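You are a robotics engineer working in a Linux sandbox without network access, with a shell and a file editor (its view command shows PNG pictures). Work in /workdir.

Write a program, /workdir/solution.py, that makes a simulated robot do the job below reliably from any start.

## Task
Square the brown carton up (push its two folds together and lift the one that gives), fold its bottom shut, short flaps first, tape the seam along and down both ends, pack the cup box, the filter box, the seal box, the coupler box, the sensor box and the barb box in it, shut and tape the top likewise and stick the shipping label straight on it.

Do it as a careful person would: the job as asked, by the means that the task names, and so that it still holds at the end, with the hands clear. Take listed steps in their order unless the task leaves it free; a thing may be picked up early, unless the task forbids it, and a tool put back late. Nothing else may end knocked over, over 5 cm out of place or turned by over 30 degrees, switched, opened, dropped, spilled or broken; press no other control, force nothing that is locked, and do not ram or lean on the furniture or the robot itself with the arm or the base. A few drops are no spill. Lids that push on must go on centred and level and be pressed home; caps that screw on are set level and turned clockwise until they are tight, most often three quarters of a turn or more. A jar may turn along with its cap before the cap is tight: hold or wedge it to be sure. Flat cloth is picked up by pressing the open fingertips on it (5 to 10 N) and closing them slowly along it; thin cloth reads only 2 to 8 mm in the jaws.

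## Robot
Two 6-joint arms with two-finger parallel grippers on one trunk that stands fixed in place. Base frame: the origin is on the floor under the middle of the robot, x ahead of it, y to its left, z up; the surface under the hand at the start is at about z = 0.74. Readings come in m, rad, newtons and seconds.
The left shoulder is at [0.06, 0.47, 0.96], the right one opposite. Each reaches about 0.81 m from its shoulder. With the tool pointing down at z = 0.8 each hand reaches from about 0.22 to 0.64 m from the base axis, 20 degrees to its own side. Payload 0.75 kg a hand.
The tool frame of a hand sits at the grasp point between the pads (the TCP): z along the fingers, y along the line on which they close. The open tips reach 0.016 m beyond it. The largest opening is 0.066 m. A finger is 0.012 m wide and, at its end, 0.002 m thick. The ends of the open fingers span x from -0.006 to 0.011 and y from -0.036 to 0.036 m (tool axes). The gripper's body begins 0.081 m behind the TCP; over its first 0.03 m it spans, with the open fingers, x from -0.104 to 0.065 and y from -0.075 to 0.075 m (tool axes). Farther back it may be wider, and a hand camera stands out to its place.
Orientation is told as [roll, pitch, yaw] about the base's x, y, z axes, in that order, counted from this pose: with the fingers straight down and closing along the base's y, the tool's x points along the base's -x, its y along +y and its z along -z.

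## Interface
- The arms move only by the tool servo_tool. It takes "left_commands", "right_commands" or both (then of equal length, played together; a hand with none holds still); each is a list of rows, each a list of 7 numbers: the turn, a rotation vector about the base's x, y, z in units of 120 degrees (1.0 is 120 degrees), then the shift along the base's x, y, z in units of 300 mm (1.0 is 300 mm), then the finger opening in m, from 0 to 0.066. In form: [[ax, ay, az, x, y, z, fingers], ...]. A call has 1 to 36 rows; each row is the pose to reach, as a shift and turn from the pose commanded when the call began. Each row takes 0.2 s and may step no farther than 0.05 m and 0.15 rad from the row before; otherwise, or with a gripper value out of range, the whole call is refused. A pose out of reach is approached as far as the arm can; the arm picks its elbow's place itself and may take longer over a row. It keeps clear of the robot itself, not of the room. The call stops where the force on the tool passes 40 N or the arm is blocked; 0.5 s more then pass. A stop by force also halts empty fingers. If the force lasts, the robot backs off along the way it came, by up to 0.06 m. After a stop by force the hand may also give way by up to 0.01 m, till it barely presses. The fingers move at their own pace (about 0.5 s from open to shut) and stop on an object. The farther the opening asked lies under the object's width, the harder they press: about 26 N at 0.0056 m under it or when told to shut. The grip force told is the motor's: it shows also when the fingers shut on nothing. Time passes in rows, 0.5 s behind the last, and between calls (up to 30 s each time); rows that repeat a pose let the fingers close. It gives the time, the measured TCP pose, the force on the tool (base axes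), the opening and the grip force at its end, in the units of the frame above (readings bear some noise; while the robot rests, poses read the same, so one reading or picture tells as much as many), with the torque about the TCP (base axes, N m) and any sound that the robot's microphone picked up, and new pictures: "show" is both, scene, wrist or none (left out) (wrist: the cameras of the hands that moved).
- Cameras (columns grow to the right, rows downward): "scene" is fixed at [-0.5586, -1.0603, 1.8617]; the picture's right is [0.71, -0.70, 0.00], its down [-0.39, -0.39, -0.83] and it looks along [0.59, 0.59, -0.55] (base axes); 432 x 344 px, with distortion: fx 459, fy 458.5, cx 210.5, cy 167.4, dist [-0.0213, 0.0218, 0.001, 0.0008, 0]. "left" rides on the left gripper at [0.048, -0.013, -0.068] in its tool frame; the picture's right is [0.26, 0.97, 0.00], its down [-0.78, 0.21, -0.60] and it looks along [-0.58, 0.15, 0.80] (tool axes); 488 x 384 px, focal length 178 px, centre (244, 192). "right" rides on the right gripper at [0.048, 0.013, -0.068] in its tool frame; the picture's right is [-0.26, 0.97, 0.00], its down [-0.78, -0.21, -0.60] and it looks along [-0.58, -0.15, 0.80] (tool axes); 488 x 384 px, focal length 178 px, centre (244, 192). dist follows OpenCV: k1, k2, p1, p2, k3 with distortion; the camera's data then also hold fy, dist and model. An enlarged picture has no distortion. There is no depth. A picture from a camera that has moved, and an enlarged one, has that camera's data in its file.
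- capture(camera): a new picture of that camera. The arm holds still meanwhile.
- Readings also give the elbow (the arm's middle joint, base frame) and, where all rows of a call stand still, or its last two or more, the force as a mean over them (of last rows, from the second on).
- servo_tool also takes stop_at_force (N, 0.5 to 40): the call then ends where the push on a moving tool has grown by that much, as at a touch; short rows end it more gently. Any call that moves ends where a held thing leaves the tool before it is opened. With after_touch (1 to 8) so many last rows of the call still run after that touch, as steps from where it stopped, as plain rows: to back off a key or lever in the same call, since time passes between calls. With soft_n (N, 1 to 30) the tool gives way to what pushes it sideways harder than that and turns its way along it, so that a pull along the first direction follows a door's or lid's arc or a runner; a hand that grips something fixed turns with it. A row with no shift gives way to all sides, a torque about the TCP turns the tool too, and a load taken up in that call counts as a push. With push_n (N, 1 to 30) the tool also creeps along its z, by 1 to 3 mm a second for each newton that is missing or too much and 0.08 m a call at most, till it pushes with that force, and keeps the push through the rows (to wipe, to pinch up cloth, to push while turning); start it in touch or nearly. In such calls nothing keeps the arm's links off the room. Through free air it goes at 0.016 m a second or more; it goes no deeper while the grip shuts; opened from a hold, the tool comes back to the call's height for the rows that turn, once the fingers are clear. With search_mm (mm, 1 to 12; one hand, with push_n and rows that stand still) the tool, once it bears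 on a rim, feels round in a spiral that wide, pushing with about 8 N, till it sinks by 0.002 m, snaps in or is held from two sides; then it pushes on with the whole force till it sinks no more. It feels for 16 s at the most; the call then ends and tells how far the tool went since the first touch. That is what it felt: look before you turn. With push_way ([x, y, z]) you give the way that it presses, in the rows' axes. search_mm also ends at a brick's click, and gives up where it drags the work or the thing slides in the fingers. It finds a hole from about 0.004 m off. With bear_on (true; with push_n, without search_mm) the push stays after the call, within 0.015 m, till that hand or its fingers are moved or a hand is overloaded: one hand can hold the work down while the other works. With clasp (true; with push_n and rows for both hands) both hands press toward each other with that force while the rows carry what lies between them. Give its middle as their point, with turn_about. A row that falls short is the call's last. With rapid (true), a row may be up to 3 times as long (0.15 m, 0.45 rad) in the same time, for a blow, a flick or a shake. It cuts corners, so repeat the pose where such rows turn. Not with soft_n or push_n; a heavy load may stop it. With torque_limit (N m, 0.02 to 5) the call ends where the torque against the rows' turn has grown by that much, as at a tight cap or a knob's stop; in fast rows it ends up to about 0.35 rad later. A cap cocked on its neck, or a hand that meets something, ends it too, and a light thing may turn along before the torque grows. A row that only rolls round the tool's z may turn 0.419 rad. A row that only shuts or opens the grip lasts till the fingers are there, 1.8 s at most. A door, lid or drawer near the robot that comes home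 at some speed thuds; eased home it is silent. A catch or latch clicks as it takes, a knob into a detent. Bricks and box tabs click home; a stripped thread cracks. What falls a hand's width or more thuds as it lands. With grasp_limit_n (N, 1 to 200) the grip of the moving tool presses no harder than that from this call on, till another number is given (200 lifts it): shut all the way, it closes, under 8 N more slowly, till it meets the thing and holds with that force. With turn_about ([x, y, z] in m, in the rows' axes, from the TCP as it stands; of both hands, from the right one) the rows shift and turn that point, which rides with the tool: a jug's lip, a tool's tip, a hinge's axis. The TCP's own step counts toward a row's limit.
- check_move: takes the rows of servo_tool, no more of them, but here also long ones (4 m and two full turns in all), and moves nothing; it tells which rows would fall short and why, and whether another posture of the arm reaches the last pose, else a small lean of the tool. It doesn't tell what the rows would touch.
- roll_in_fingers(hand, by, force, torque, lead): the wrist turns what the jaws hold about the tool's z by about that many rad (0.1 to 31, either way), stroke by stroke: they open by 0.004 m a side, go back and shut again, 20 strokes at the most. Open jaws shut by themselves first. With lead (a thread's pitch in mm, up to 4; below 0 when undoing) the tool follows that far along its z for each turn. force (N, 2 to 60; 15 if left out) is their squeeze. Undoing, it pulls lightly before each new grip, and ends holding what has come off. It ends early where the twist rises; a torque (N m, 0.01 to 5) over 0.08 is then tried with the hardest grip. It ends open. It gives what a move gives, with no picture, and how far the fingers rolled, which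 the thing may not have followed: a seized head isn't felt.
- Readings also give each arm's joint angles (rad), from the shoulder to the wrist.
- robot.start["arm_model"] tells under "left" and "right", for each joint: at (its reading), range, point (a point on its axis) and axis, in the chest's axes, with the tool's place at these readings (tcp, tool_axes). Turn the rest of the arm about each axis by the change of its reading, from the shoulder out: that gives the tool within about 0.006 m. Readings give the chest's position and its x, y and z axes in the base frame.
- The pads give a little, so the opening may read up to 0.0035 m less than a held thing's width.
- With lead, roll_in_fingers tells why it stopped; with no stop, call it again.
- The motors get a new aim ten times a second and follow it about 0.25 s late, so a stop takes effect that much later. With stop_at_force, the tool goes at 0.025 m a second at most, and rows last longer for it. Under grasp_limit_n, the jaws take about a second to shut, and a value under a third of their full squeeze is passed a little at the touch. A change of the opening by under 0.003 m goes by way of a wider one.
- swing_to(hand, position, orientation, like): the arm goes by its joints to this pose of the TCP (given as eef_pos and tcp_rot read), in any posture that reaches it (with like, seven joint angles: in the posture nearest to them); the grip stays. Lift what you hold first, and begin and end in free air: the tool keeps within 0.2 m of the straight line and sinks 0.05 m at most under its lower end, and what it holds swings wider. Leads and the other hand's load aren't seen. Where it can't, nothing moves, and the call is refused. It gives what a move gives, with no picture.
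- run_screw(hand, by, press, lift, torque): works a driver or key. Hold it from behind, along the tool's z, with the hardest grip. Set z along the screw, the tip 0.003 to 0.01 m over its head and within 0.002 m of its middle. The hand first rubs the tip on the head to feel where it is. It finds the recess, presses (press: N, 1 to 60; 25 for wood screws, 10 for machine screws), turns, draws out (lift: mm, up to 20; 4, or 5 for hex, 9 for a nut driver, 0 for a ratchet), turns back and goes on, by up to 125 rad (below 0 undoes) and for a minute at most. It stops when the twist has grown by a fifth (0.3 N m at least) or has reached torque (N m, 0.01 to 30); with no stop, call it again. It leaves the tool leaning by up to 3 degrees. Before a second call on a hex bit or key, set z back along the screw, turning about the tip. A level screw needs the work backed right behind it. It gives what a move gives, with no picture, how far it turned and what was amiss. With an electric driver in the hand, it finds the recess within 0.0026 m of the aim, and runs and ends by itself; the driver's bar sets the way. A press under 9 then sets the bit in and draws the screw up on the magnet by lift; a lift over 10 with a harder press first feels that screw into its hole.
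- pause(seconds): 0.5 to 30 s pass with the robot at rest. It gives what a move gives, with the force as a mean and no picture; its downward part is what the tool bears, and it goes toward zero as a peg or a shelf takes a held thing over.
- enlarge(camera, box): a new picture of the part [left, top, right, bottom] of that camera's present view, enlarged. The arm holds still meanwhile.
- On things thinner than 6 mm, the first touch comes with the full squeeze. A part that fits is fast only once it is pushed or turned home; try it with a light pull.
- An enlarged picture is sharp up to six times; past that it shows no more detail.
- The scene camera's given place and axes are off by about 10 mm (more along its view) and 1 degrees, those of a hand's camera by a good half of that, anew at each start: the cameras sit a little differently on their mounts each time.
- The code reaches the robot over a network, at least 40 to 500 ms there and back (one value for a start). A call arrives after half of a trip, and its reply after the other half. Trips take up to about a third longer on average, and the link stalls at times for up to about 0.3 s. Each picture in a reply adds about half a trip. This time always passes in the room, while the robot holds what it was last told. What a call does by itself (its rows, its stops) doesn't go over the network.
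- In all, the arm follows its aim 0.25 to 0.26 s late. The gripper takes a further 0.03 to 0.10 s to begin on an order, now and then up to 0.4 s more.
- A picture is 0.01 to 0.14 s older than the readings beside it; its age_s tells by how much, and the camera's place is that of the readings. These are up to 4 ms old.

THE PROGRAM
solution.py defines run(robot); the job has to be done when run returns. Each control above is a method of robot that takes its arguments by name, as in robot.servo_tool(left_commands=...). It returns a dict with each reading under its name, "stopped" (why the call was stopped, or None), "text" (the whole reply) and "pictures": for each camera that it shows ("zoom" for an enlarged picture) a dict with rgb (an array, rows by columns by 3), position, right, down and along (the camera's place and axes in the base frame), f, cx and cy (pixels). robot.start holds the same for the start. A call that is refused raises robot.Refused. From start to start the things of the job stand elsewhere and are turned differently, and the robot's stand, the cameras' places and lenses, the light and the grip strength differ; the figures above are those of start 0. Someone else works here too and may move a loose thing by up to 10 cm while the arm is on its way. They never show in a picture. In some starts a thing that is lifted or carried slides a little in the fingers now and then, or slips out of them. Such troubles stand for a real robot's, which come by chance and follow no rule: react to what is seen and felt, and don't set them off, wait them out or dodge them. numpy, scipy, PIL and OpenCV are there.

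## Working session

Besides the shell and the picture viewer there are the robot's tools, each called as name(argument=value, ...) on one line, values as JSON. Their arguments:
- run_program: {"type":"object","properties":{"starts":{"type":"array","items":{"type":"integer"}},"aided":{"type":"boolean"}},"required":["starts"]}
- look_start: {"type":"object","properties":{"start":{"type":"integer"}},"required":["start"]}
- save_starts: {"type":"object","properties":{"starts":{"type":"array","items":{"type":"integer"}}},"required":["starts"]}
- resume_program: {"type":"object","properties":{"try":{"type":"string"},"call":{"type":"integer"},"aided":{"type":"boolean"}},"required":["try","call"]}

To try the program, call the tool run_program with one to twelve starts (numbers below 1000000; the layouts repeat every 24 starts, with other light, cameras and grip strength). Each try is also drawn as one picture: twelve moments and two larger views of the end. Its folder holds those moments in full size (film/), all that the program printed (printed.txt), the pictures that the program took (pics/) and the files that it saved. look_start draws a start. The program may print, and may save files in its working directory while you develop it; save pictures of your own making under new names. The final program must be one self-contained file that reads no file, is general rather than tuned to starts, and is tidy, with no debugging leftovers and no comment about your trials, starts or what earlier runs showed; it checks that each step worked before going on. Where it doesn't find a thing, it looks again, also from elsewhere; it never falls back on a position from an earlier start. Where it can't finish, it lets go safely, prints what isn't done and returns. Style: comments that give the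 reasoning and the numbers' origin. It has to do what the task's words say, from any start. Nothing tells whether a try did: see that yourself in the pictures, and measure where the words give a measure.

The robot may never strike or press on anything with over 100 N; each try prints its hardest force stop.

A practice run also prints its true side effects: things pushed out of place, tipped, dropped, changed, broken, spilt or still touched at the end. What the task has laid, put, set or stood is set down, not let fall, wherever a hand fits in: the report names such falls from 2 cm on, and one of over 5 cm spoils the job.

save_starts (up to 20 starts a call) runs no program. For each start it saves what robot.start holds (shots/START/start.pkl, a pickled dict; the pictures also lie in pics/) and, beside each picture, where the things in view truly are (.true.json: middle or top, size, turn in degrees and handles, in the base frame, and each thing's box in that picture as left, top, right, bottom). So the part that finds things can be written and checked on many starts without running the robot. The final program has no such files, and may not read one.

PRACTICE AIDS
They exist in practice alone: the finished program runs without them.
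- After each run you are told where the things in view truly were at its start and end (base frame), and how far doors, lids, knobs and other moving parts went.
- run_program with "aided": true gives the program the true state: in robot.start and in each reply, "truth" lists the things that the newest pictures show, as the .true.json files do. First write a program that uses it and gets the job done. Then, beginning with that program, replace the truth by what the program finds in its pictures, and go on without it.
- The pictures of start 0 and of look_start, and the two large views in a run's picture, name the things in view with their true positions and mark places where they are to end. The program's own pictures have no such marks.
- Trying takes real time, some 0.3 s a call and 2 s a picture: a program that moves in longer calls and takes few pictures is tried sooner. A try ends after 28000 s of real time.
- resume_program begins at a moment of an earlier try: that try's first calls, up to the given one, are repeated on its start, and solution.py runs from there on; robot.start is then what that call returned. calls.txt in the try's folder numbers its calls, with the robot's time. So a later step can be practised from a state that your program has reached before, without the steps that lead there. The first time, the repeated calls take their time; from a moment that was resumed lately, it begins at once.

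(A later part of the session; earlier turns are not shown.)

run_program(starts=[9], aided=true)

```text
start 9: the program ran to its end; ended at 1 s after 6 calls; force stops 0; side effects: none; picture: runs/003_start9/film.png
truly, at the start (base frame, m): brown carton middle [0.418, 0.127, 0.742], turned -89.0 degrees; cup box middle [0.605, 0.436, 0.765], turned 126.0 degrees; brown carton inside top [0.376, 0.126, 0.823], turned -89.0 degrees; filter box middle [0.553, 0.517, 0.765], turned 119.0 degrees; seal box middle [0.538, 0.393, 0.765], turned 121.0 degrees; coupler box middle [0.486, 0.473, 0.765], turned 128.0 degrees; sensor box middle [0.471, 0.349, 0.765], turned 127.0 degrees; barb box middle [0.419, 0.429, 0.765], turned 120.0 degrees; shipping label middle [0.504, -0.39, 0.815], turned -84.0 degrees; brown carton back bottom flap middle [0.332, -0.034, 0.751], turned to 0.0 degrees (shut 90.0, open 0.0); brown carton front bottom flap middle [0.329, 0.126, 0.742], turned to 0.0 degrees (shut 90.0, open 0.0); brown carton left bottom flap middle [0.333, 0.156, 0.748], turned to 0.0 degrees (shut 90.0, open 0.0); brown carton back wall middle [0.421, -0.033, 0.751], turned to 178.0 degrees (shut 90.0, open 0.0); parts board middle [0.519, 0.437, 0.744], turned 123.0 degrees; brown carton left wall middle [0.418, 0.157, 0.748], turned to 2.0 degrees (shut 90.0, open 0.0); brown carton back top flap middle [0.509, -0.032, 0.751], turned to 0.0 degrees (shut 90.0, open 0.0)
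truly, at the end (base frame, m): brown carton middle [0.418, 0.127, 0.742], turned -89.0 degrees; cup box middle [0.605, 0.436, 0.765], turned 126.0 degrees; brown carton inside top [0.376, 0.126, 0.823], turned -89.0 degrees; filter box middle [0.553, 0.517, 0.765], turned 119.0 degrees; seal box middle [0.538, 0.393, 0.765], turned 121.0 degrees; coupler box middle [0.486, 0.473, 0.765], turned 128.0 degrees; sensor box middle [0.471, 0.349, 0.765], turned 127.0 degrees; barb box middle [0.419, 0.429, 0.765], turned 120.0 degrees; shipping label middle [0.504, -0.39, 0.815], turned -84.0 degrees; brown carton back bottom flap middle [0.332, -0.034, 0.751], turned to 0.0 degrees (shut 90.0, open 0.0); brown carton front bottom flap middle [0.329, 0.126, 0.742], turned to 0.0 degrees (shut 90.0, open 0.0); brown carton left bottom flap middle [0.333, 0.156, 0.748], turned to 0.0 degrees (shut 90.0, open 0.0); brown carton back wall middle [0.421, -0.033, 0.751], turned to 178.0 degrees (shut 90.0, open 0.0); parts board middle [0.519, 0.437, 0.744], turned 123.0 degrees; brown carton left wall middle [0.418, 0.157, 0.748], turned to 2.0 degrees (shut 90.0, open 0.0); brown carton back top flap middle [0.509, -0.032, 0.751], turned to 0.0 degrees (shut 90.0, open 0.0)
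truly, parts that move: brown carton back bottom flap turns from 90 (shut) to 0 (open) degrees: 0 at the start, 0 to 0 on the way, 0 at the end; brown carton front bottom flap turns from 90 (shut) to 0 (open) degrees: 0 at the start, 0 to 0 on the way, 0 at the end; brown carton left bottom flap turns from 90 (shut) to 0 (open) degrees: 0 at the start, 0 to 0 on the way, 0 at the end; brown carton back wall turns from 90 (shut) to 0 (open) degrees: 178 at the start, 178 to 178 on the way, 178 at the end; brown carton left wall turns from 90 (shut) to 0 (open) degrees: 2 at the start, 2 to 2 on the way, 2 at the end; brown carton back top flap turns from 90 (shut) to 0 (open) degrees: 0 at the start, 0 to 0 on the way, 0 at the end
['brown carton', 'cup box', 'brown carton inside', 'filter box', 'seal box', 'coupler box', 'sensor box', 'barb box', 'shipping label', 'brown carton back bottom flap', 'brown carton front bottom flap', 'brown carton left bottom flap', 'brown carton back wall', 'parts board', 'brown carton left wall', 'brown carton back top flap']
2.13 times; it has an f, cx and cy of its own
['stopped', 'text', '5.23 times; it has an f, cx and cy of its own', 'truth', 'pictures']
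['Refused', 'start']
```

```bash
cd /workdir && ls -R runs/003_start9 | head -50; cat runs/003_start9/calls.txt; python3 -c "
from PIL import Image
import glob
fs=sorted(glob.glob('runs/003_start9/pics/*zoom*.png'))
ims=[Image.open(f) for f in fs]
print([i.size for i in ims])
M=Image.new('RGB',(640*3,510*2))
for i,im in enumerate(ims): M.paste(im.resize((640,510),Image.LANCZOS),((i%3)*640,(i//3)*510))
M.save('/tmp/m.png')
"
```

```text
runs/003_start9:
calls.txt
film
film.png
pics
printed.txt
solution.py

runs/003_start9/film:
00_0s.png
01_0s.png
02_0s.png
03_0s.png
04_0s.png
05_0s.png
06_1s.png
07_1s.png
08_1s.png
09_1s.png
10_1s.png
11_1s.png

runs/003_start9/pics:
000_left.json
000_left.png
000_right.json
000_right.png
000_scene.json
000_scene.png
001_zoom.json
001_zoom.png
002_zoom.json
002_zoom.png
003_zoom.json
003_zoom.png
004_zoom.json
004_zoom.png
005_zoom.json
005_zoom.png
006_zoom.json
006_zoom.png
1 0.1 s enlarge
2 0.2 s enlarge
3 0.4 s enlarge
4 0.6 s enlarge
5 0.7 s enlarge
6 0.9 s enlarge
[(432, 343), (432, 343), (432, 343), (432, 343), (432, 343), (432, 343)]
```

View /tmp/m.png

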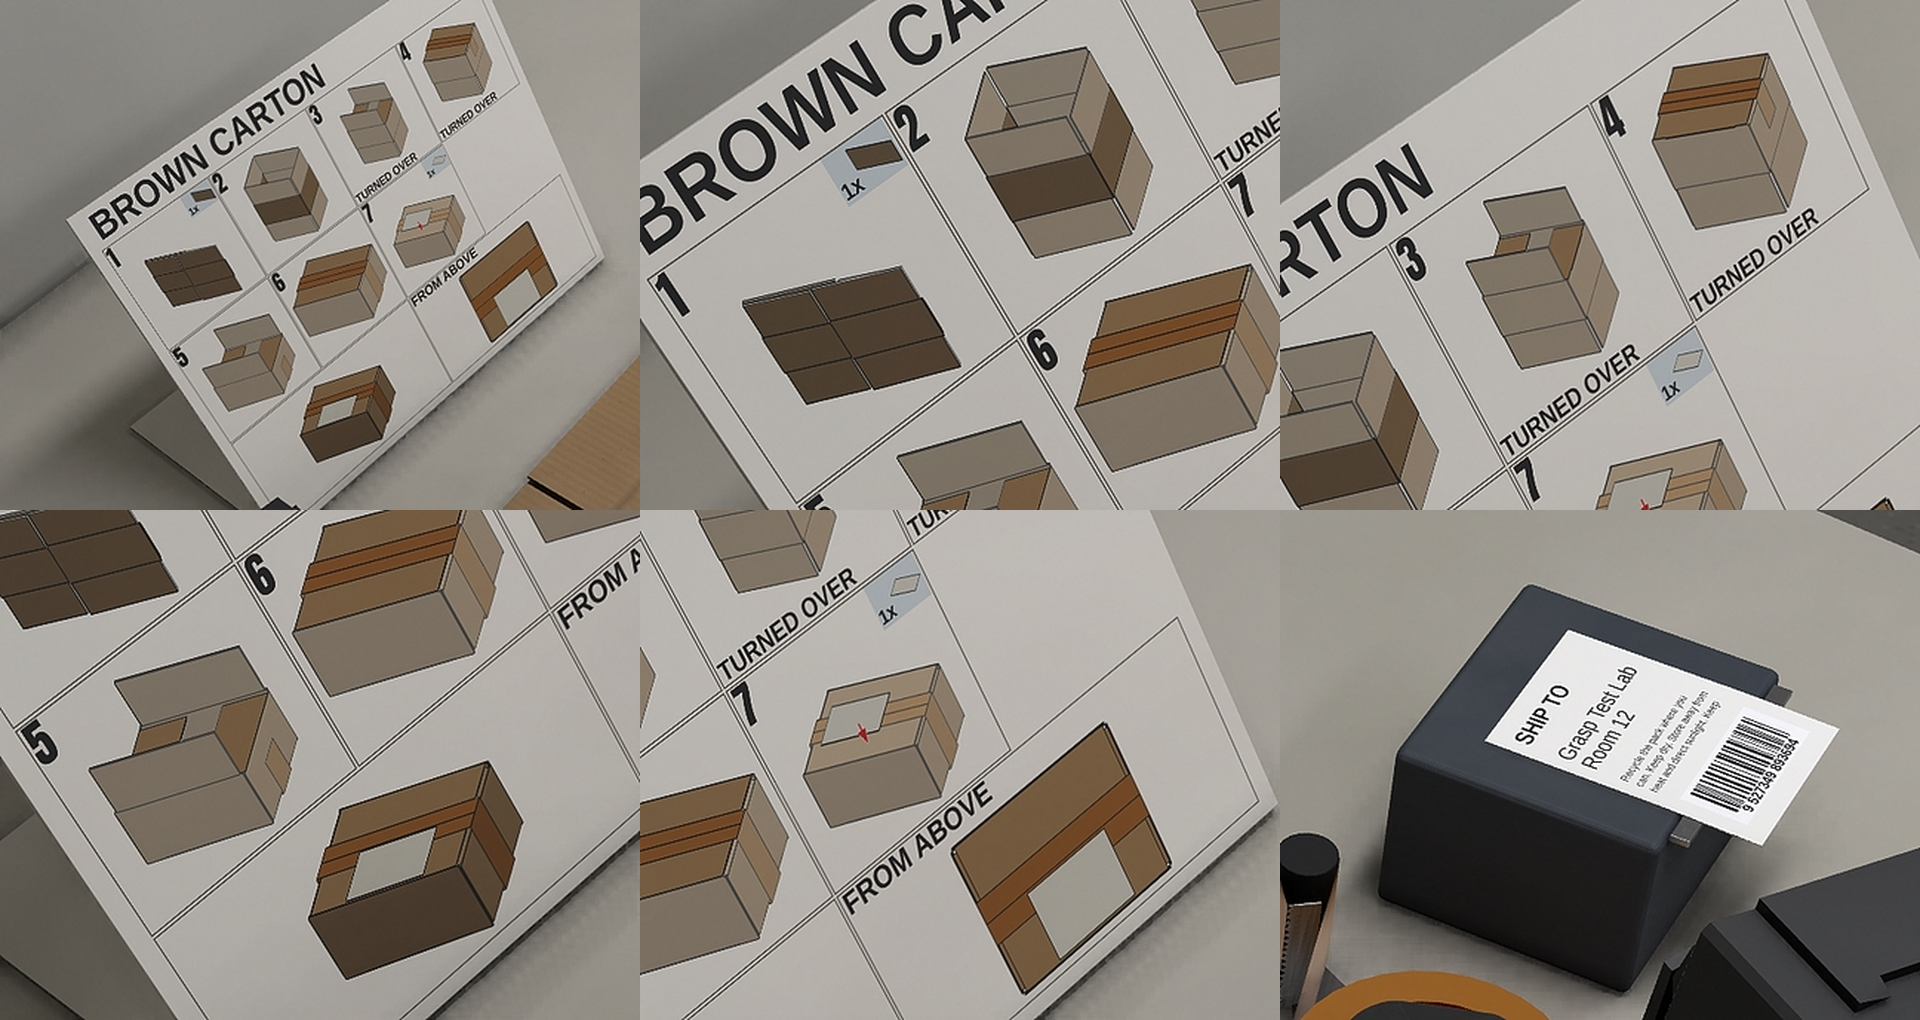

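```bash
cd /workdir && cat > solution.py <<'E'
import numpy as np, cv2
def run(robot):
    p=robot.start['pictures']['scene']
    im=p['rgb']; hsv=cv2.cvtColor(im,cv2.COLOR_RGB2HSV)
    m=((hsv[...,0]<5)|(hsv[...,0]>172))&(hsv[...,1]>150)&(hsv[...,2]>60)
    ys,xs=np.nonzero(m)
    d=np.array(p['along'])[None]+((xs-p['cx'])/p['f'])[:,None]*p['right']+((ys-p['cy'])/p['f'])[:,None]*p['down']
    P=p['position']+d*((0.77-p['position'][2])/d[:,2])[:,None]
    k=P[:,1]<0
    xs,ys=xs[k],ys[k]; c=P[k].mean(0)+[0.04,0,0]
    def zoom(c,half):
        v=c-p['position']; z=v@p['along']; u=p['cx']+p['f']*(v@p['right'])/z; w=p['cy']+p['f']*(v@p['down'])/z
        h=half*p['f']/z
        r=robot.enlarge(camera='scene',box=[int(max(0,u-h)),int(max(0,w-h*.8)),int(min(432,u+h)),int(min(344,w+h*.8))])
        print([t for t in r['truth'] if 'carton' not in t['name'] and 'box' not in t['name']])
    zoom(c,0.17)
    zoom(c+[0.08,-0.01,0],0.08)
    zoom(c+[-0.04,0.0,0],0.08)
E
```

```text
(no output)
```

run_program(starts=[2,7,18,15], aided=true)

```text
start 2: the program ran to its end; ended at 0 s after 3 calls; force stops 0; side effects: none; picture: runs/004_start2/film.png
truly, at the start (base frame, m): brown carton middle [0.478, 0.139, 0.742], turned -95.0 degrees; cup box middle [0.477, 0.472, 0.765], turned -56.0 degrees; brown carton inside top [0.436, 0.143, 0.823], turned -95.0 degrees; filter box middle [0.527, 0.39, 0.765], turned -63.0 degrees; seal box middle [0.545, 0.513, 0.765], turned -61.0 degrees; coupler box middle [0.595, 0.431, 0.765], turned -54.0 degrees; sensor box middle [0.613, 0.555, 0.765], turned -55.0 degrees; barb box middle [0.663, 0.473, 0.765], turned -62.0 degrees; shipping label middle [0.542, -0.483, 0.815], turned -72.0 degrees;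 brown carton back bottom flap middle [0.376, -0.012, 0.751], turned to 0.0 degrees (shut 90.0, open 0.0); brown carton back wall middle [0.464, -0.02, 0.751], turned to 178.0 degrees (shut 90.0, open 0.0); brown carton front bottom flap middle [0.39, 0.147, 0.742], turned to 0.0 degrees (shut 90.0, open 0.0); brown carton left bottom flap middle [0.396, 0.177, 0.748], turned to 0.0 degrees (shut 90.0, open 0.0); brown carton left wall middle [0.481, 0.169, 0.748], turned to 2.0 degrees (shut 90.0, open 0.0); brown carton back top flap middle [0.552, -0.028, 0.751], turned to 0.0 degrees (shut 90.0, open 0.0); brown carton front top flap middle [0.567, 0.132, 0.742], turned to 0.0 degrees (shut 90.0, open 0.0)
truly, at the end (base frame, m): brown carton middle [0.478, 0.139, 0.742], turned -95.0 degrees; cup box middle [0.477, 0.472, 0.765], turned -56.0 degrees; brown carton inside top [0.436, 0.143, 0.823], turned -95.0 degrees; filter box middle [0.527, 0.39, 0.765], turned -63.0 degrees; seal box middle [0.545, 0.513, 0.765], turned -61.0 degrees; coupler box middle [0.595, 0.431, 0.765], turned -54.0 degrees; sensor box middle [0.613, 0.555, 0.765], turned -55.0 degrees; barb box middle [0.663, 0.473, 0.765], turned -62.0 degrees; shipping label middle [0.542, -0.483, 0.815], turned -72.0 degrees; brown carton back bottom flap middle [0.376, -0.012, 0.751], turned to 0.0 degrees (shut 90.0, open 0.0); brown carton back wall middle [0.464, -0.02, 0.751], turned to 178.0 degrees (shut 90.0, open 0.0); brown carton front bottom flap middle [0.39, 0.147, 0.742], turned to 0.0 degrees (shut 90.0, open 0.0); brown carton left bottom flap middle [0.396, 0.177, 0.748], turned to 0.0 degrees (shut 90.0, open 0.0); brown carton left wall middle [0.481, 0.169, 0.748], turned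 to 2.0 degrees (shut 90.0, open 0.0); brown carton back top flap middle [0.552, -0.028, 0.751], turned to 0.0 degrees (shut 90.0, open 0.0); brown carton front top flap middle [0.567, 0.132, 0.742], turned to 0.0 degrees (shut 90.0, open 0.0)
truly, parts that move: brown carton back bottom flap turns from 90 (shut) to 0 (open) degrees: 0 at the start, 0 to 0 on the way, 0 at the end; brown carton back wall turns from 90 (shut) to 0 (open) degrees: 178 at the start, 178 to 178 on the way, 178 at the end; brown carton front bottom flap turns from 90 (shut) to 0 (open) degrees: 0 at the start, 0 to 0 on the way, 0 at the end; brown carton left bottom flap turns from 90 (shut) to 0 (open) degrees: 0 at the start, 0 to 0 on the way, 0 at the end; brown carton left wall turns from 90 (shut) to 0 (open) degrees: 2 at the start, 2 to 2 on the way, 2 at the end; brown carton back top flap turns from 90 (shut) to 0 (open) degrees: 0 at the start, 0 to 0 on the way, 0 at the end; brown carton front top flap turns from 90 (shut) to 0 (open) degrees: 0 at the start, 0 to 0 on the way, 0 at the end
[{'name': 'shipping label', 'centre': [0.542, -0.483, 0.815], 'size': [0.076, 0.114, 0.0], 'yaw': -72.0, 'tilt': 0, 'foot_top_z': [0.814, 0.816]}]
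[{'name': 'shipping label', 'centre': [0.542, -0.483, 0.815], 'size': [0.076, 0.114, 0.0], 'yaw': -72.0, 'tilt': 0, 'foot_top_z': [0.814, 0.816]}]
[{'name': 'shipping label', 'centre': [0.542, -0.483, 0.815], 'size': [0.076, 0.114, 0.0], 'yaw': -72.0, 'tilt': 0, 'foot_top_z': [0.814, 0.816]}]

start 7: the program ran to its end; ended at 1 s after 3 calls; force stops 0; side effects: none; picture: runs/004_start7/film.png
truly, at the start (base frame, m): cup box middle [0.495, 0.463, 0.765], turned -90.0 degrees; brown carton inside top [0.438, 0.127, 0.823], turned -93.0 degrees; filter box middle [0.49, 0.367, 0.765], turned -97.0 degrees; seal box middle [0.575, 0.458, 0.765], turned -95.0 degrees; coupler box middle [0.57, 0.363, 0.765], turned -88.0 degrees; sensor box middle [0.655, 0.454, 0.765], turned -89.0 degrees; barb box middle [0.65, 0.358, 0.765], turned -96.0 degrees; shipping label middle [0.428, -0.396, 0.815], turned -88.0 degrees; brown carton back bottom flap middle [0.384, -0.03, 0.751], turned to 0.0 degrees (shut 90.0, open 0.0); brown carton right bottom flap middle [0.386, -0.06, 0.745], turned to -0.0 degrees (shut 90.0, open 0.0); brown carton front bottom flap middle [0.391, 0.13, 0.742], turned to 0.0 degrees (shut 90.0, open 0.0); brown carton left bottom flap middle [0.397, 0.159, 0.748], turned to 0.0 degrees (shut 90.0, open 0.0); brown carton back wall middle [0.473, -0.034, 0.751], turned to 178.0 degrees (shut 90.0, open 0.0); parts board middle [0.564, 0.411, 0.744], turned -93.0 degrees; brown carton right wall middle [0.471, -0.065, 0.745], turned to 2.0 degrees (shut 90.0, open 0.0); brown carton left wall middle [0.481, 0.155, 0.748], turned to 2.0 degrees (shut 90.0, open 0.0)
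truly, at the end (base frame, m): cup box middle [0.495, 0.463, 0.765], turned -90.0 degrees; brown carton inside top [0.438, 0.127, 0.823], turned -93.0 degrees; filter box middle [0.49, 0.367, 0.765], turned -97.0 degrees; seal box middle [0.575, 0.458, 0.765], turned -95.0 degrees; coupler box middle [0.57, 0.363, 0.765], turned -88.0 degrees; sensor box middle [0.655, 0.454, 0.765], turned -89.0 degrees; barb box middle [0.65, 0.358, 0.765], turned -96.0 degrees; shipping label middle [0.428, -0.396, 0.815], turned -88.0 degrees; brown carton back bottom flap middle [0.384, -0.03, 0.751], turned to 0.0 degrees (shut 90.0, open 0.0); brown carton right bottom flap middle [0.386, -0.06, 0.745], turned to -0.0 degrees (shut 90.0, open 0.0); brown carton front bottom flap middle [0.391, 0.13, 0.742], turned to 0.0 degrees (shut 90.0, open 0.0); brown carton left bottom flap middle [0.397, 0.159, 0.748], turned to 0.0 degrees (shut 90.0, open 0.0); brown carton back wall middle [0.473, -0.034, 0.751], turned to 178.0 degrees (shut 90.0, open 0.0); parts board middle [0.564, 0.411, 0.744], turned -93.0 degrees; brown carton right wall middle [0.471, -0.065, 0.745], turned to 2.0 degrees (shut 90.0, open 0.0); brown carton left wall middle [0.481, 0.155, 0.748], turned to 2.0 degrees (shut 90.0, open 0.0)
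truly, parts that move: brown carton back bottom flap turns from 90 (shut) to 0 (open) degrees: 0 at the start, 0 to 0 on the way, 0 at the end; brown carton right bottom flap turns from 90 (shut) to 0 (open) degrees: -0 at the start, -0 to -0 on the way, -0 at the end; brown carton front bottom flap turns from 90 (shut) to 0 (open) degrees: 0 at the start, 0 to 0 on the way, 0 at the end; brown carton left bottom flap turns from 90 (shut) to 0 (open) degrees: 0 at the start, 0 to 0 on the way, 0 at the end; brown carton back wall turns from 90 (shut) to 0 (open) degrees: 178 at the start, 178 to 178 on the way, 178 at the end; brown carton right wall turns from 90 (shut) to 0 (open) degrees: 2 at the start, 2 to 2 on the way, 2 at the end; brown carton left wall turns from 90 (shut) to 0 (open) degrees: 2 at the start, 2 to 2 on the way, 2 at the end
[{'name': 'shipping label', 'centre': [0.428, -0.396, 0.815], 'size': [0.076, 0.114, 0.0], 'yaw': -88.0, 'tilt': 0, 'foot_top_z': [0.814, 0.816]}, {'name': 'parts board', 'centre': [0.564, 0.411, 0.744], 'size': [0.2, 0.25, 0.008], 'yaw': -93.0, 'tilt': 0, 'foot_top_z': [0.74, 0.748]}]
[{'name': 'shipping label', 'centre': [0.428, -0.396, 0.815], 'size': [0.076, 0.114, 0.0], 'yaw': -88.0, 'tilt': 0, 'foot_top_z': [0.814, 0.816]}, {'name': 'parts board', 'centre': [0.564, 0.411, 0.744], 'size': [0.2, 0.25, 0.008], 'yaw': -93.0, 'tilt': 0, 'foot_top_z': [0.74, 0.748]}]
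[{'name': 'shipping label', 'centre': [0.428, -0.396, 0.815], 'size': [0.076, 0.114, 0.0], 'yaw': -88.0, 'tilt': 0, 'foot_top_z': [0.814, 0.816]}, {'name': 'parts board', 'centre': [0.564, 0.411, 0.744], 'size': [0.2, 0.25, 0.008], 'yaw': -93.0, 'tilt': 0, 'foot_top_z': [0.74, 0.748]}]

start 18: the program ran to its end; ended at 1 s after 3 calls; force stops 0; side effects: none; picture: runs/004_start18/film.png
truly, at the start (base frame, m): brown carton middle [0.407, 0.079, 0.742], turned -74.0 degrees; cup box middle [0.451, 0.292, 0.765], turned 40.0 degrees; brown carton inside top [0.367, 0.068, 0.823], turned -74.0 degrees; filter box middle [0.528, 0.35, 0.765], turned 33.0 degrees; seal box middle [0.403, 0.355, 0.765], turned 35.0 degrees; coupler box middle [0.479, 0.413, 0.765], turned 42.0 degrees; sensor box middle [0.355, 0.419, 0.765], turned 41.0 degrees; barb box middle [0.431, 0.477, 0.765], turned 34.0 degrees; shipping label middle [0.4, -0.465, 0.815], turned -94.0 degrees; brown carton left bottom flap middle [0.317, 0.085, 0.748], turned to 0.0 degrees (shut 90.0, open 0.0); brown carton front bottom flap middle [0.322, 0.055, 0.742], turned to 0.0 degrees (shut 90.0, open 0.0); brown carton left wall middle [0.399, 0.108, 0.748], turned to 2.0 degrees (shut 90.0, open 0.0); brown carton back bottom flap middle [0.365, -0.099, 0.751], turned to 0.0 degrees (shut 90.0, open 0.0); brown carton back wall middle [0.451, -0.075, 0.751], turned to 178.0 degrees (shut 90.0, open 0.0); brown carton left top flap middle [0.481, 0.131, 0.748], turned to 0.0 degrees (shut 90.0, open 0.0); brown carton front top flap middle [0.493, 0.103, 0.742], turned to 0.0 degrees (shut 90.0, open 0.0)
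truly, at the end (base frame, m): brown carton middle [0.407, 0.079, 0.742], turned -74.0 degrees; cup box middle [0.451, 0.292, 0.765], turned 40.0 degrees; brown carton inside top [0.367, 0.068, 0.823], turned -74.0 degrees; filter box middle [0.528, 0.35, 0.765], turned 33.0 degrees; seal box middle [0.403, 0.355, 0.765], turned 35.0 degrees; coupler box middle [0.479, 0.413, 0.765], turned 42.0 degrees; sensor box middle [0.355, 0.419, 0.765], turned 41.0 degrees; barb box middle [0.431, 0.477, 0.765], turned 34.0 degrees; shipping label middle [0.4, -0.465, 0.815], turned -94.0 degrees; brown carton left bottom flap middle [0.317, 0.085, 0.748], turned to 0.0 degrees (shut 90.0, open 0.0); brown carton front bottom flap middle [0.322, 0.055, 0.742], turned to 0.0 degrees (shut 90.0, open 0.0); brown carton left wall middle [0.399, 0.108, 0.748], turned to 2.0 degrees (shut 90.0, open 0.0); brown carton back bottom flap middle [0.365, -0.099, 0.751], turned to 0.0 degrees (shut 90.0, open 0.0); brown carton right bottom flap middle [0.377, -0.127, 0.745], turned to -0.0 degrees (shut 90.0, open 0.0); brown carton back wall middle [0.451, -0.075, 0.751], turned to 178.0 degrees (shut 90.0, open 0.0); brown carton left top flap middle [0.481, 0.131, 0.748], turned to 0.0 degrees (shut 90.0, open 0.0)
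truly, parts that move: brown carton left bottom flap turns from 90 (shut) to 0 (open) degrees: 0 at the start, 0 to 0 on the way, 0 at the end; brown carton front bottom flap turns from 90 (shut) to 0 (open) degrees: 0 at the start, 0 to 0 on the way, 0 at the end; brown carton left wall turns from 90 (shut) to 0 (open) degrees: 2 at the start, 2 to 2 on the way, 2 at the end; brown carton back bottom flap turns from 90 (shut) to 0 (open) degrees: 0 at the start, 0 to 0 on the way, 0 at the end; brown carton back wall turns from 90 (shut) to 0 (open) degrees: 178 at the start, 178 to 178 on the way, 178 at the end; brown carton left top flap turns from 90 (shut) to 0 (open) degrees: 0 at the start, 0 to 0 on the way, 0 at the end; brown carton front top flap turns from 90 (shut) to 0 (open) degrees: 0 at the start, 0 to 0 on the way, 0 at the end; brown carton right bottom flap turns from 90 (shut) to 0 (open) degrees: -0 at the start, -0 to -0 on the way, -0 at the end
[{'name': 'shipping label', 'centre': [0.4, -0.465, 0.815], 'size': [0.076, 0.114, 0.0], 'yaw': -94.0, 'tilt': 0, 'foot_top_z': [0.814, 0.816]}]
[{'name': 'shipping label', 'centre': [0.4, -0.465, 0.815], 'size': [0.076, 0.114, 0.0], 'yaw': -94.0, 'tilt': 0, 'foot_top_z': [0.814, 0.816]}]
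[{'name': 'shipping label', 'centre': [0.4, -0.465, 0.815], 'size': [0.076, 0.114, 0.0], 'yaw': -94.0, 'tilt': 0, 'foot_top_z': [0.814, 0.816]}]

start 15: the program ran to its end; ended at 1 s after 3 calls; force stops 0; side effects: none; picture: runs/004_start15/film.png
truly, at the start (base frame, m): brown carton middle [0.464, 0.037, 0.742], turned -85.0 degrees; cup box middle [0.561, 0.446, 0.765], turned 156.0 degrees; brown carton inside top [0.422, 0.033, 0.823], turned -85.0 degrees; filter box middle [0.475, 0.49, 0.765], turned 149.0 degrees; seal box middle [0.525, 0.375, 0.765], turned 151.0 degrees; coupler box middle [0.439, 0.418, 0.765], turned 158.0 degrees; sensor box middle [0.489, 0.303, 0.765], turned 157.0 degrees; barb box middle [0.403, 0.346, 0.765], turned 150.0 degrees; shipping label middle [0.572, -0.512, 0.815], turned -84.0 degrees; brown carton left bottom flap middle [0.377, 0.06, 0.748], turned to 0.0 degrees (shut 90.0, open 0.0); brown carton front bottom flap middle [0.376, 0.029, 0.742], turned to 0.0 degrees (shut 90.0, open 0.0); parts board middle [0.486, 0.404, 0.744], turned 153.0 degrees; brown carton back bottom flap middle [0.39, -0.13, 0.751], turned to 0.0 degrees (shut 90.0, open 0.0); brown carton left wall middle [0.462, 0.067, 0.748], turned to 2.0 degrees (shut 90.0, open 0.0); brown carton back wall middle [0.478, -0.122, 0.751], turned to 178.0 degrees (shut 90.0, open 0.0); brown carton left top flap middle [0.546, 0.074, 0.748], turned to 0.0 degrees (shut 90.0, open 0.0)
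truly, at the end (base frame, m): brown carton middle [0.464, 0.037, 0.742], turned -85.0 degrees; cup box middle [0.561, 0.446, 0.765], turned 156.0 degrees; brown carton inside top [0.422, 0.033, 0.823], turned -85.0 degrees; filter box middle [0.475, 0.49, 0.765], turned 149.0 degrees; seal box middle [0.525, 0.375, 0.765], turned 151.0 degrees; coupler box middle [0.439, 0.418, 0.765], turned 158.0 degrees; sensor box middle [0.489, 0.303, 0.765], turned 157.0 degrees; barb box middle [0.403, 0.346, 0.765], turned 150.0 degrees; shipping label middle [0.572, -0.512, 0.815], turned -84.0 degrees; brown carton left bottom flap middle [0.377, 0.06, 0.748], turned to 0.0 degrees (shut 90.0, open 0.0); brown carton front bottom flap middle [0.376, 0.029, 0.742], turned to 0.0 degrees (shut 90.0, open 0.0); parts board middle [0.486, 0.404, 0.744], turned 153.0 degrees; brown carton back bottom flap middle [0.39, -0.13, 0.751], turned to 0.0 degrees (shut 90.0, open 0.0); brown carton left wall middle [0.462, 0.067, 0.748], turned to 2.0 degrees (shut 90.0, open 0.0); brown carton back wall middle [0.478, -0.122, 0.751], turned to 178.0 degrees (shut 90.0, open 0.0); brown carton left top flap middle [0.546, 0.074, 0.748], turned to 0.0 degrees (shut 90.0, open 0.0)
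truly, parts that move: brown carton left bottom flap turns from 90 (shut) to 0 (open) degrees: 0 at the start, 0 to 0 on the way, 0 at the end; brown carton front bottom flap turns from 90 (shut) to 0 (open) degrees: 0 at the start, 0 to 0 on the way, 0 at the end; brown carton back bottom flap turns from 90 (shut) to 0 (open) degrees: 0 at the start, 0 to 0 on the way, 0 at the end; brown carton left wall turns from 90 (shut) to 0 (open) degrees: 2 at the start, 2 to 2 on the way, 2 at the end; brown carton back wall turns from 90 (shut) to 0 (open) degrees: 178 at the start, 178 to 178 on the way, 178 at the end; brown carton left top flap turns from 90 (shut) to 0 (open) degrees: 0 at the start, 0 to 0 on the way, 0 at the end
[{'name': 'shipping label', 'centre': [0.572, -0.512, 0.815], 'size': [0.076, 0.114, 0.0], 'yaw': -84.0, 'tilt': 0, 'foot_top_z': [0.814, 0.816]}, {'name': 'parts board', 'centre': [0.486, 0.404, 0.744], 'size': [0.2, 0.25, 0.008], 'yaw': 153.0, 'tilt': 0, 'foot_top_z': [0.74, 0.748]}]
[{'name': 'shipping label', 'centre': [0.572, -0.512, 0.815], 'size': [0.076, 0.114, 0.0], 'yaw': -84.0, 'tilt': 0, 'foot_top_z': [0.814, 0.816]}, {'name': 'parts board', 'centre': [0.486, 0.404, 0.744], 'size': [0.2, 0.25, 0.008], 'yaw': 153.0, 'tilt': 0, 'foot_top_z': [0.74, 0.748]}]
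[{'name': 'shipping label', 'centre': [0.572, -0.512, 0.815], 'size': [0.076, 0.114, 0.0], 'yaw': -84.0, 'tilt': 0, 'foot_top_z': [0.814, 0.816]}, {'name': 'parts board', 'centre': [0.486, 0.404, 0.744], 'size': [0.2, 0.25, 0.008], 'yaw': 153.0, 'tilt': 0, 'foot_top_z': [0.74, 0.748]}]
```

```bash
cd /workdir && mkdir -p tools && cat > tools/mont.py <<'E'
#!/usr/bin/env python3
"""mont.py cols width file... -> /tmp/m.png"""
import sys
from PIL import Image, ImageDraw
cols=int(sys.argv[1]); w=int(sys.argv[2]); fs=sys.argv[3:]
h=int(w*0.79)
M=Image.new('RGB',(w*cols,h*((len(fs)+cols-1)//cols)))
for i,f in enumerate(fs):
    im=Image.open(f).convert('RGB'); s=min(w/im.size[0],h/im.size[1])
    im=im.resize((int(im.size[0]*s),int(im.size[1]*s)),Image.LANCZOS)
    ImageDraw.Draw(im).text((3,3),'/'.join(f.replace('/pics','').split('/')[-2:]),fill=(255,255,0))
    M.paste(im,((i%cols)*w,(i//cols)*h))
M.save('/tmp/m.png')
E
chmod +x tools/mont.py; tools/mont.py 3 600 runs/004_start*/pics/*zoom.png
```

```text
(no output)
```

View /tmp/m.png

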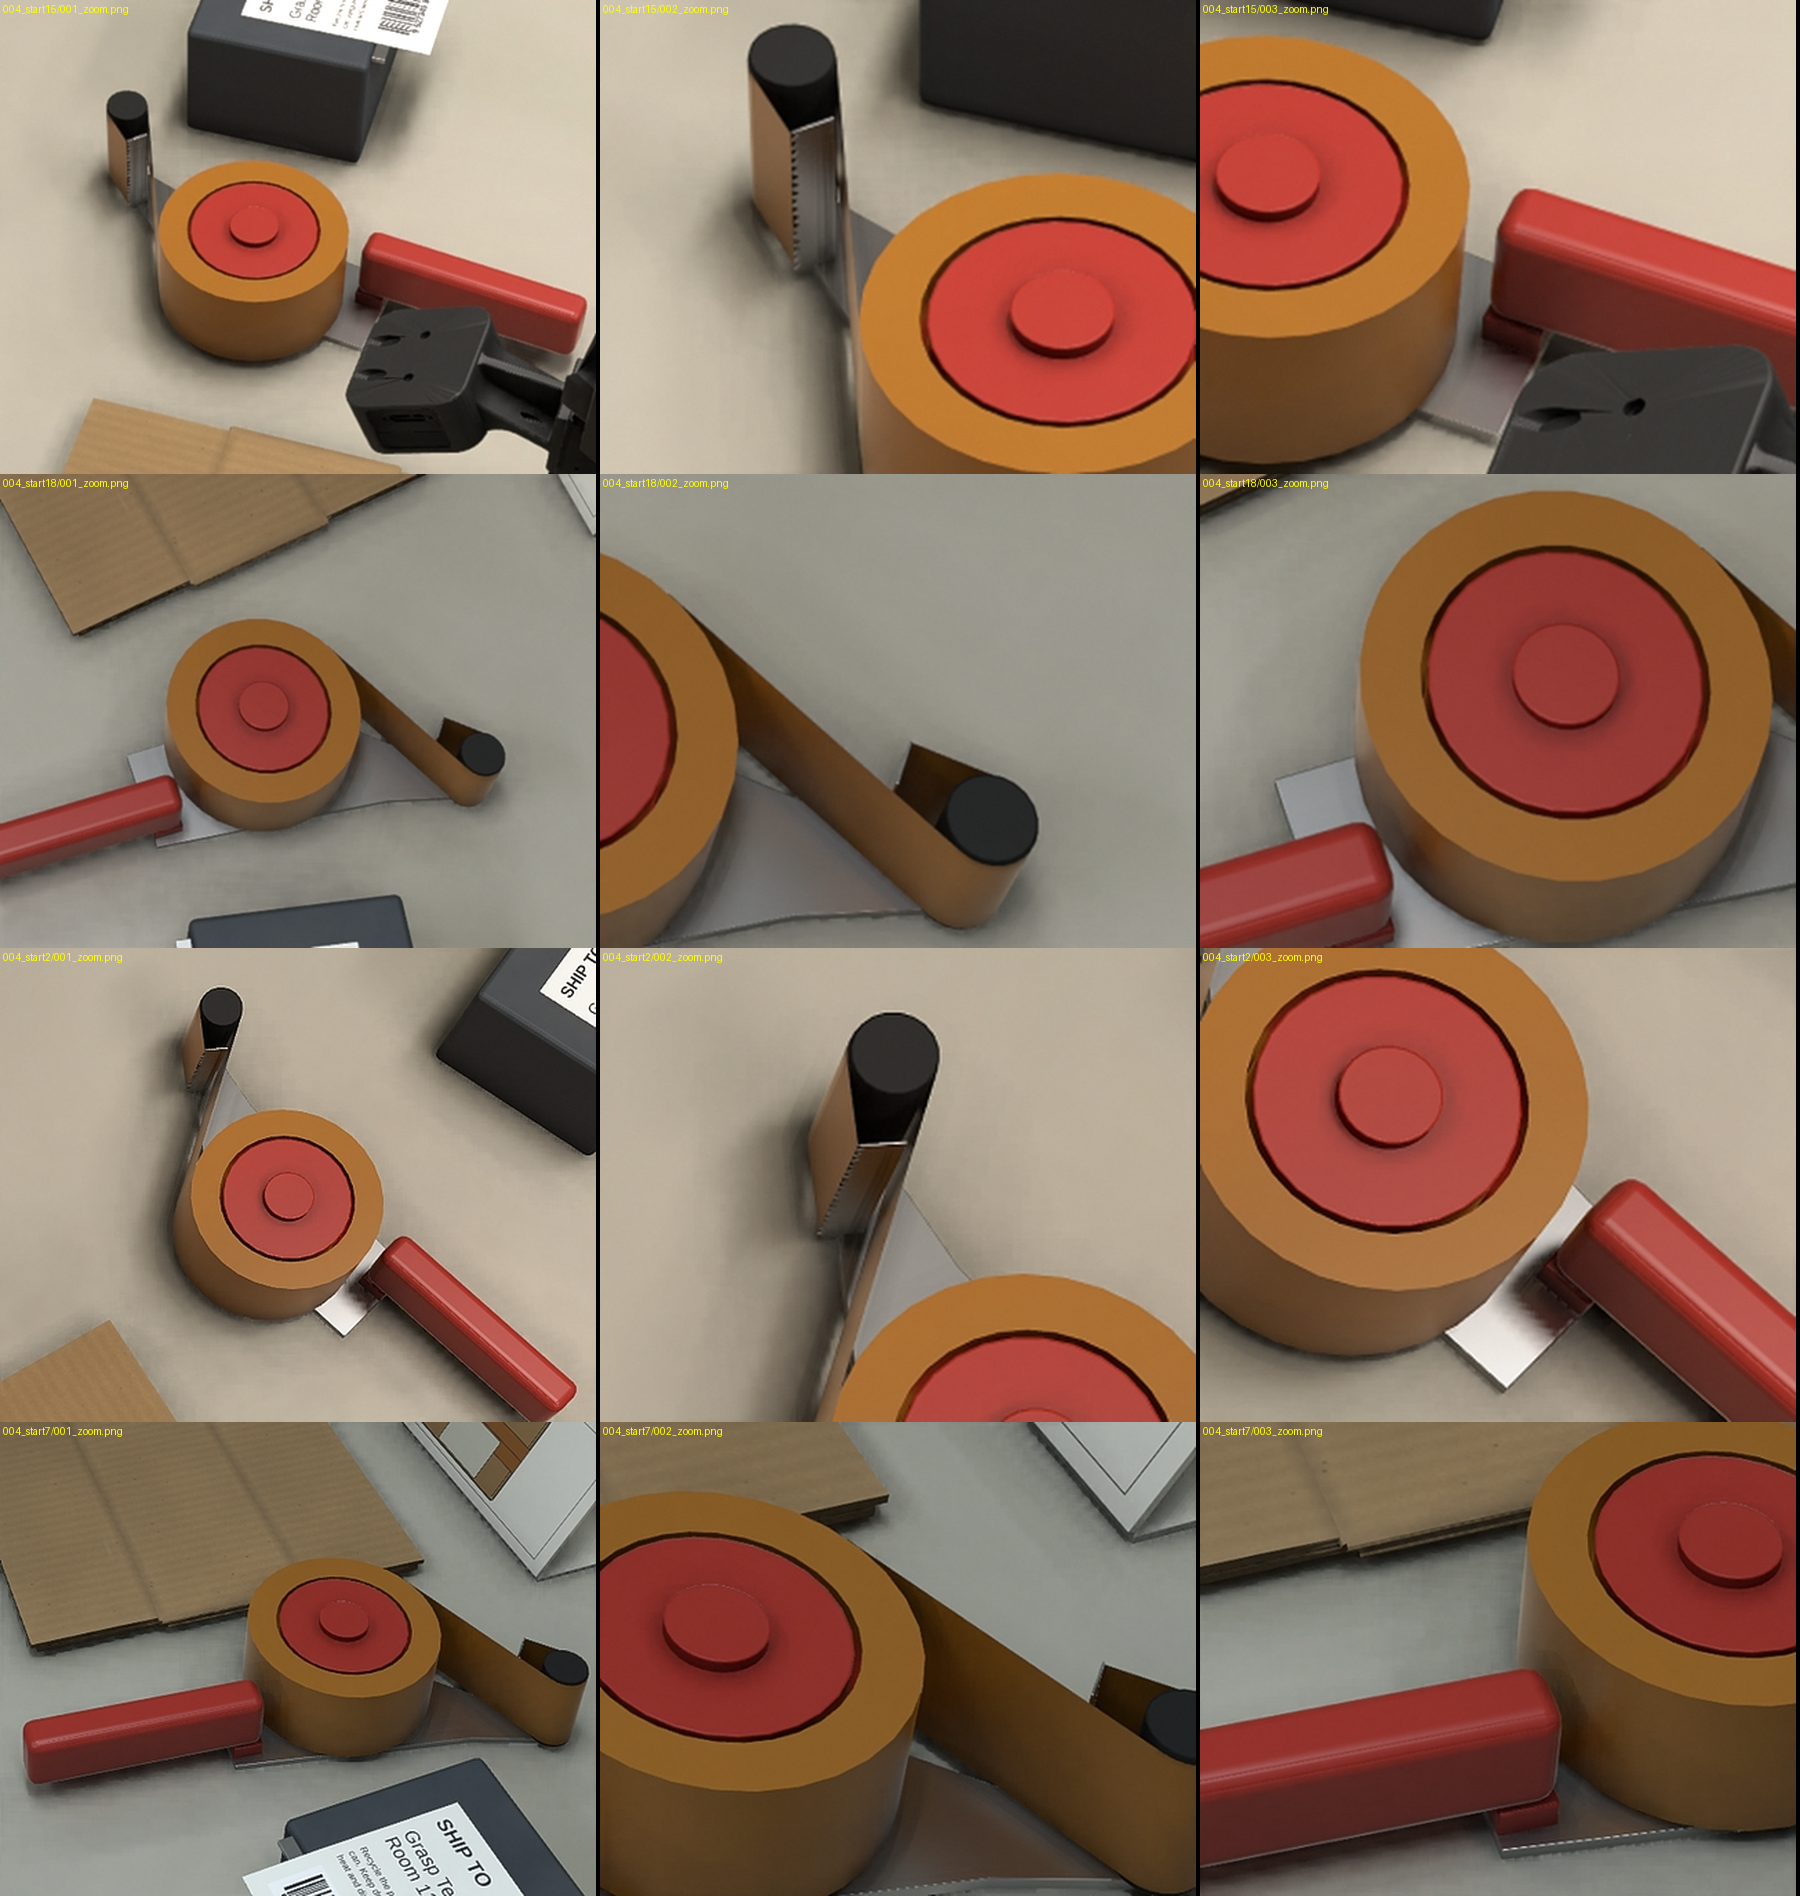

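```bash
cd /workdir
cat > lib.py <<'E'
import numpy as np, pickle, time
from scipy.spatial.transform import Rotation as Rot
R0=np.diag([-1.,1.,-1.])
def rv(v): return Rot.from_rotvec(np.asarray(v,float)).as_matrix()
def lg(R): return Rot.from_matrix(R).as_rotvec()
def unit(v): v=np.asarray(v,float); return v/np.linalg.norm(v)
def Rx(d): return rv([np.radians(d),0,0])
def Ry(d): return rv([0,np.radians(d),0])
def Rz(d): return rv([0,0,np.radians(d)])
def rpy2R(r): return Rot.from_euler('xyz',r).as_matrix()@R0
def R2rpy(R): return Rot.from_matrix(R@R0.T).as_euler('xyz')
def frame(z,x=None,y=None):
    z=unit(z)
    if x is not None:
        x=np.asarray(x,float); x=unit(x-z*(x@z)); y=np.cross(z,x)
    else:
        y=np.asarray(y,float); y=unit(y-z*(y@z)); x=np.cross(y,z)
    return np.c_[x,y,z]
J=[0,1,3,4,5,6]
def rod(a,t):
    K=np.array([[0,-a[2],a[1]],[a[2],0,-a[0]],[-a[1],a[0],0]])
    return np.eye(3)+np.sin(t)*K+(1-np.cos(t))*K@K
class Kin:
    def __init__(s,m,chest):
        s.at=np.array(m['at'])[J]; s.rng=np.array(m['range'])[J]
        s.pt=np.array(m['point'])[J]+chest; s.ax=np.array([unit(m['axis'][j]) for j in J])
        s.tcp=np.array(m['tcp'])+chest
        U,_,V=np.linalg.svd(np.array(m['tool_axes']).T); s.R=U@V
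    def fk(s,q,full=False):
        R=np.eye(3); t=np.zeros(3); P=[];A=[]
        for i in range(6):
            P.append(R@s.pt[i]+t); A.append(R@s.ax[i])
            r=rod(s.ax[i],q[i]-s.at[i]); t=t+R@(s.pt[i]-r@s.pt[i]); R=R@r
        if full: return R@s.tcp+t,R@s.R,np.array(P),np.array(A)
        return R@s.tcp+t,R@s.R
    def ik(s,p,R,q0,n=60):
        q=np.array(q0,float)
        for _ in range(n):
            a,B,P,A=s.fk(q,True)
            e=np.r_[p-a,0.2*lg(R@B.T)]
            if np.linalg.norm(e)<1e-5: break
            Jm=np.r_[np.cross(A,a-P).T,0.2*A.T]
            d=np.linalg.solve(Jm.T@Jm+1e-5*np.eye(6),Jm.T@e)
            d*=min(1,0.3/np.abs(d).max())
            q=np.clip(q+d,s.rng[:,0],s.rng[:,1])
        return q,np.linalg.norm(e)
H=('left','right')
class Bot:
    def __init__(s,robot):
        s.robot=robot; s.r=robot.start; s.log=[]; s.T={}
        am=robot.start.get('arm_model') or pickle.load(open('/workdir/shots/0/start.pkl','rb'))['arm_model']
        s.kin={h:Kin(am[h],np.array([0,0,0.96])) for h in H}
        s.grip={h:min(0.066,s.r[h+'_finger_gap']) if s.r[h+'_grasp_force']<5 else 0.0 for h in H}
        s.cmd={h:s.pose(h) for h in H}
        s.take(robot.start,'start')
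    def take(s,r,tag):
        if 'left_eef_pos' in r: s.r=r
        for t in r.get('truth',[]): s.T[t['name'].replace('brown carton ','')]=t
        s.log.append((tag,r,dict(s.cmd)))
        if r.get('stopped'): print('STOP',tag,r['stopped'])
        return r
    def pose(s,h): return np.array(s.r[h+'_eef_pos']),rpy2R(s.r[h+'_tcp_rot'])
    def q(s,h): return np.array(s.r[h+'_joint angles'])[J]
    def F(s,h): return np.array(s.r[h+'_contact_force'])
    def sync(s,h): s.cmd[h]=s.pose(h)
    def play(s,paths,**kw):
        """paths: hand -> list of (p,R,g), absolute commanded poses, one per row"""
        n=max(len(v) for v in paths.values())
        paths={h:list(v)+[v[-1]]*(n-len(v)) for h,v in paths.items()}
        for i in range(0,n,36):
            a={}
            for h,v in paths.items():
                p0,Rc=s.cmd[h]
                a[h+'_commands']=[[*map(float,lg(R@Rc.T)/np.radians(120)),*map(float,(p-p0)/0.3),float(g)] for p,R,g in v[i:i+36]]
            r=s.robot.servo_tool(**a,**kw)
            for h,v in paths.items():
                p,R,g=v[i:i+36][-1]; s.cmd[h]=(np.array(p),R); s.grip[h]=g
            s.take(r,'servo')
            if r['stopped']:
                for h in paths: s.sync(h)
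                break
        return r
    def go(s,left=None,right=None,step=0.04,rstep=0.13,hold=0,**kw):
        """each: list of waypoints (p,R,g) with None = keep; same number for both hands"""
        W={h:(w if isinstance(w,list) else [w]) for h,w in zip(H,(left,right)) if w is not None}
        cur={h:(*s.cmd[h],s.grip[h]) for h in W}; paths={h:[] for h in W}
        for k in range(max(len(w) for w in W.values())):
            nx={}
            for h in W:
                w=tuple(W[h][min(k,len(W[h])-1)]); w=w+(None,)*(3-len(w))
                nx[h]=tuple(c if a is None else (np.asarray(a,float)) for a,c in zip(w,cur[h]))
            n=max(max(1,int(np.ceil(max(np.linalg.norm(nx[h][0]-cur[h][0])/step,np.linalg.norm(lg(nx[h][1]@cur[h][1].T))/rstep)))) for h in W)
            for h in W:
                d=lg(nx[h][1]@cur[h][1].T)
                for i in range(1,n+1):
                    paths[h].append((cur[h][0]+(nx[h][0]-cur[h][0])*i/n,rv(d*i/n)@cur[h][1],float(nx[h][2])))
            cur=nx
        for h in W: paths[h]+= [paths[h][-1]]*hold
        return s.play(paths,**kw)
    def swing(s,h,p,R,like=None):
        kw={}
        if like is not None: kw['like']=[float(x) for x in np.insert(like,2,0)]
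        r=s.take(s.robot.swing_to(hand=h,position=[float(x) for x in p],orientation=[float(x) for x in R2rpy(R)],**kw),'swing')
        s.cmd[h]=(np.array(p,float),R)
        return r
    def cap(s,c): return s.take(s.robot.capture(camera=c),'cap_'+c)['pictures'][c]
    def zoom(s,c,half):
        p=s.robot.start['pictures'].get('scene') if s.robot.start.get('pictures') else None
        if p is None:
            if not hasattr(s,'sc'): s.sc=s.cap('scene')
            p=s.sc
        v=np.asarray(c)-p['position']; z=v@p['along']; u=p['cx']+p['f']*(v@p['right'])/z; w=p['cy']+p['f']*(v@p['down'])/z
        h=half*p['f']/z
        return s.take(s.robot.enlarge(camera='scene',box=[int(max(0,u-h)),int(max(0,w-h*.8)),int(min(432,u+h)),int(min(344,w+h*.8))]),'zoom_scene')
    def show(s,h,tag=''):
        p,R=s.pose(h)
        print(tag,h,'t %.1f'%s.r['t'],'p',p.round(4),'p-cmd mm',((p-s.cmd[h][0])*1e3).round(1),'rot-cmd',np.degrees(lg(R@s.cmd[h][1].T)).round(1),'F',s.F(h),'T',s.r[h+'_wrist_torque'],'gap',s.r[h+'_finger_gap'],s.r[h+'_grasp_force'])
    def save(s,name='log.pkl'): pickle.dump(s.log,open(name,'wb'))
np.set_printoptions(suppress=True,linewidth=200)
E
cat > solution.py <<'E'
import os,sys,time
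print(os.getcwd(),os.listdir('.'),os.cpu_count())
from lib import *
def run(robot):
    b=Bot(robot); rng=np.random.default_rng(0)
    t0=time.time()
    for h in H: print(b.kin[h].fk(b.q(h))[0]-b.pose(h)[0], np.degrees(lg(b.kin[h].fk(b.q(h))[1]@b.pose(h)[1].T)))
    r=b.go(left=([0.3,0.3,1.05],R0),right=([0.3,-0.3,1.05],R0))
    print(r['text'],time.time()-t0)
    print(robot.check_move(left_commands=[[0,0,0,0,0,0,0.06],[0,0,0,3,0,0,0.06]])['text'])
    b.cap('scene')
    for c in ([0.5,0.35,0.75],[0.45,0,0.75],[0.7,0,0.85],[0.45,-0.35,0.75]): b.zoom(c,0.22)
    for k in range(24):
        tg={}
        for h,sg in zip(H,(1,-1)):
            while True:
                p=np.array([rng.uniform(0.25,0.48),sg*rng.uniform(0.14,0.42),rng.uniform(0.92,1.08)])
                R=Rz(-sg*rng.uniform(0,80))@Ry(-rng.uniform(-15,35))@Rx(rng.uniform(-20,20))@R0@Rz(rng.uniform(-40,40))
                q,e=b.kin[h].ik(p,R,b.q(h))
                if e<1e-4 and abs(q[3])<1.3: break
            tg[h]=(p,R)
        b.go(left=tg['left'],right=tg['right'],hold=1,show='wrist')
        for h in H: b.show(h)
    print(time.time()-t0)
    b.save()
E
```

```text
(no output)
```

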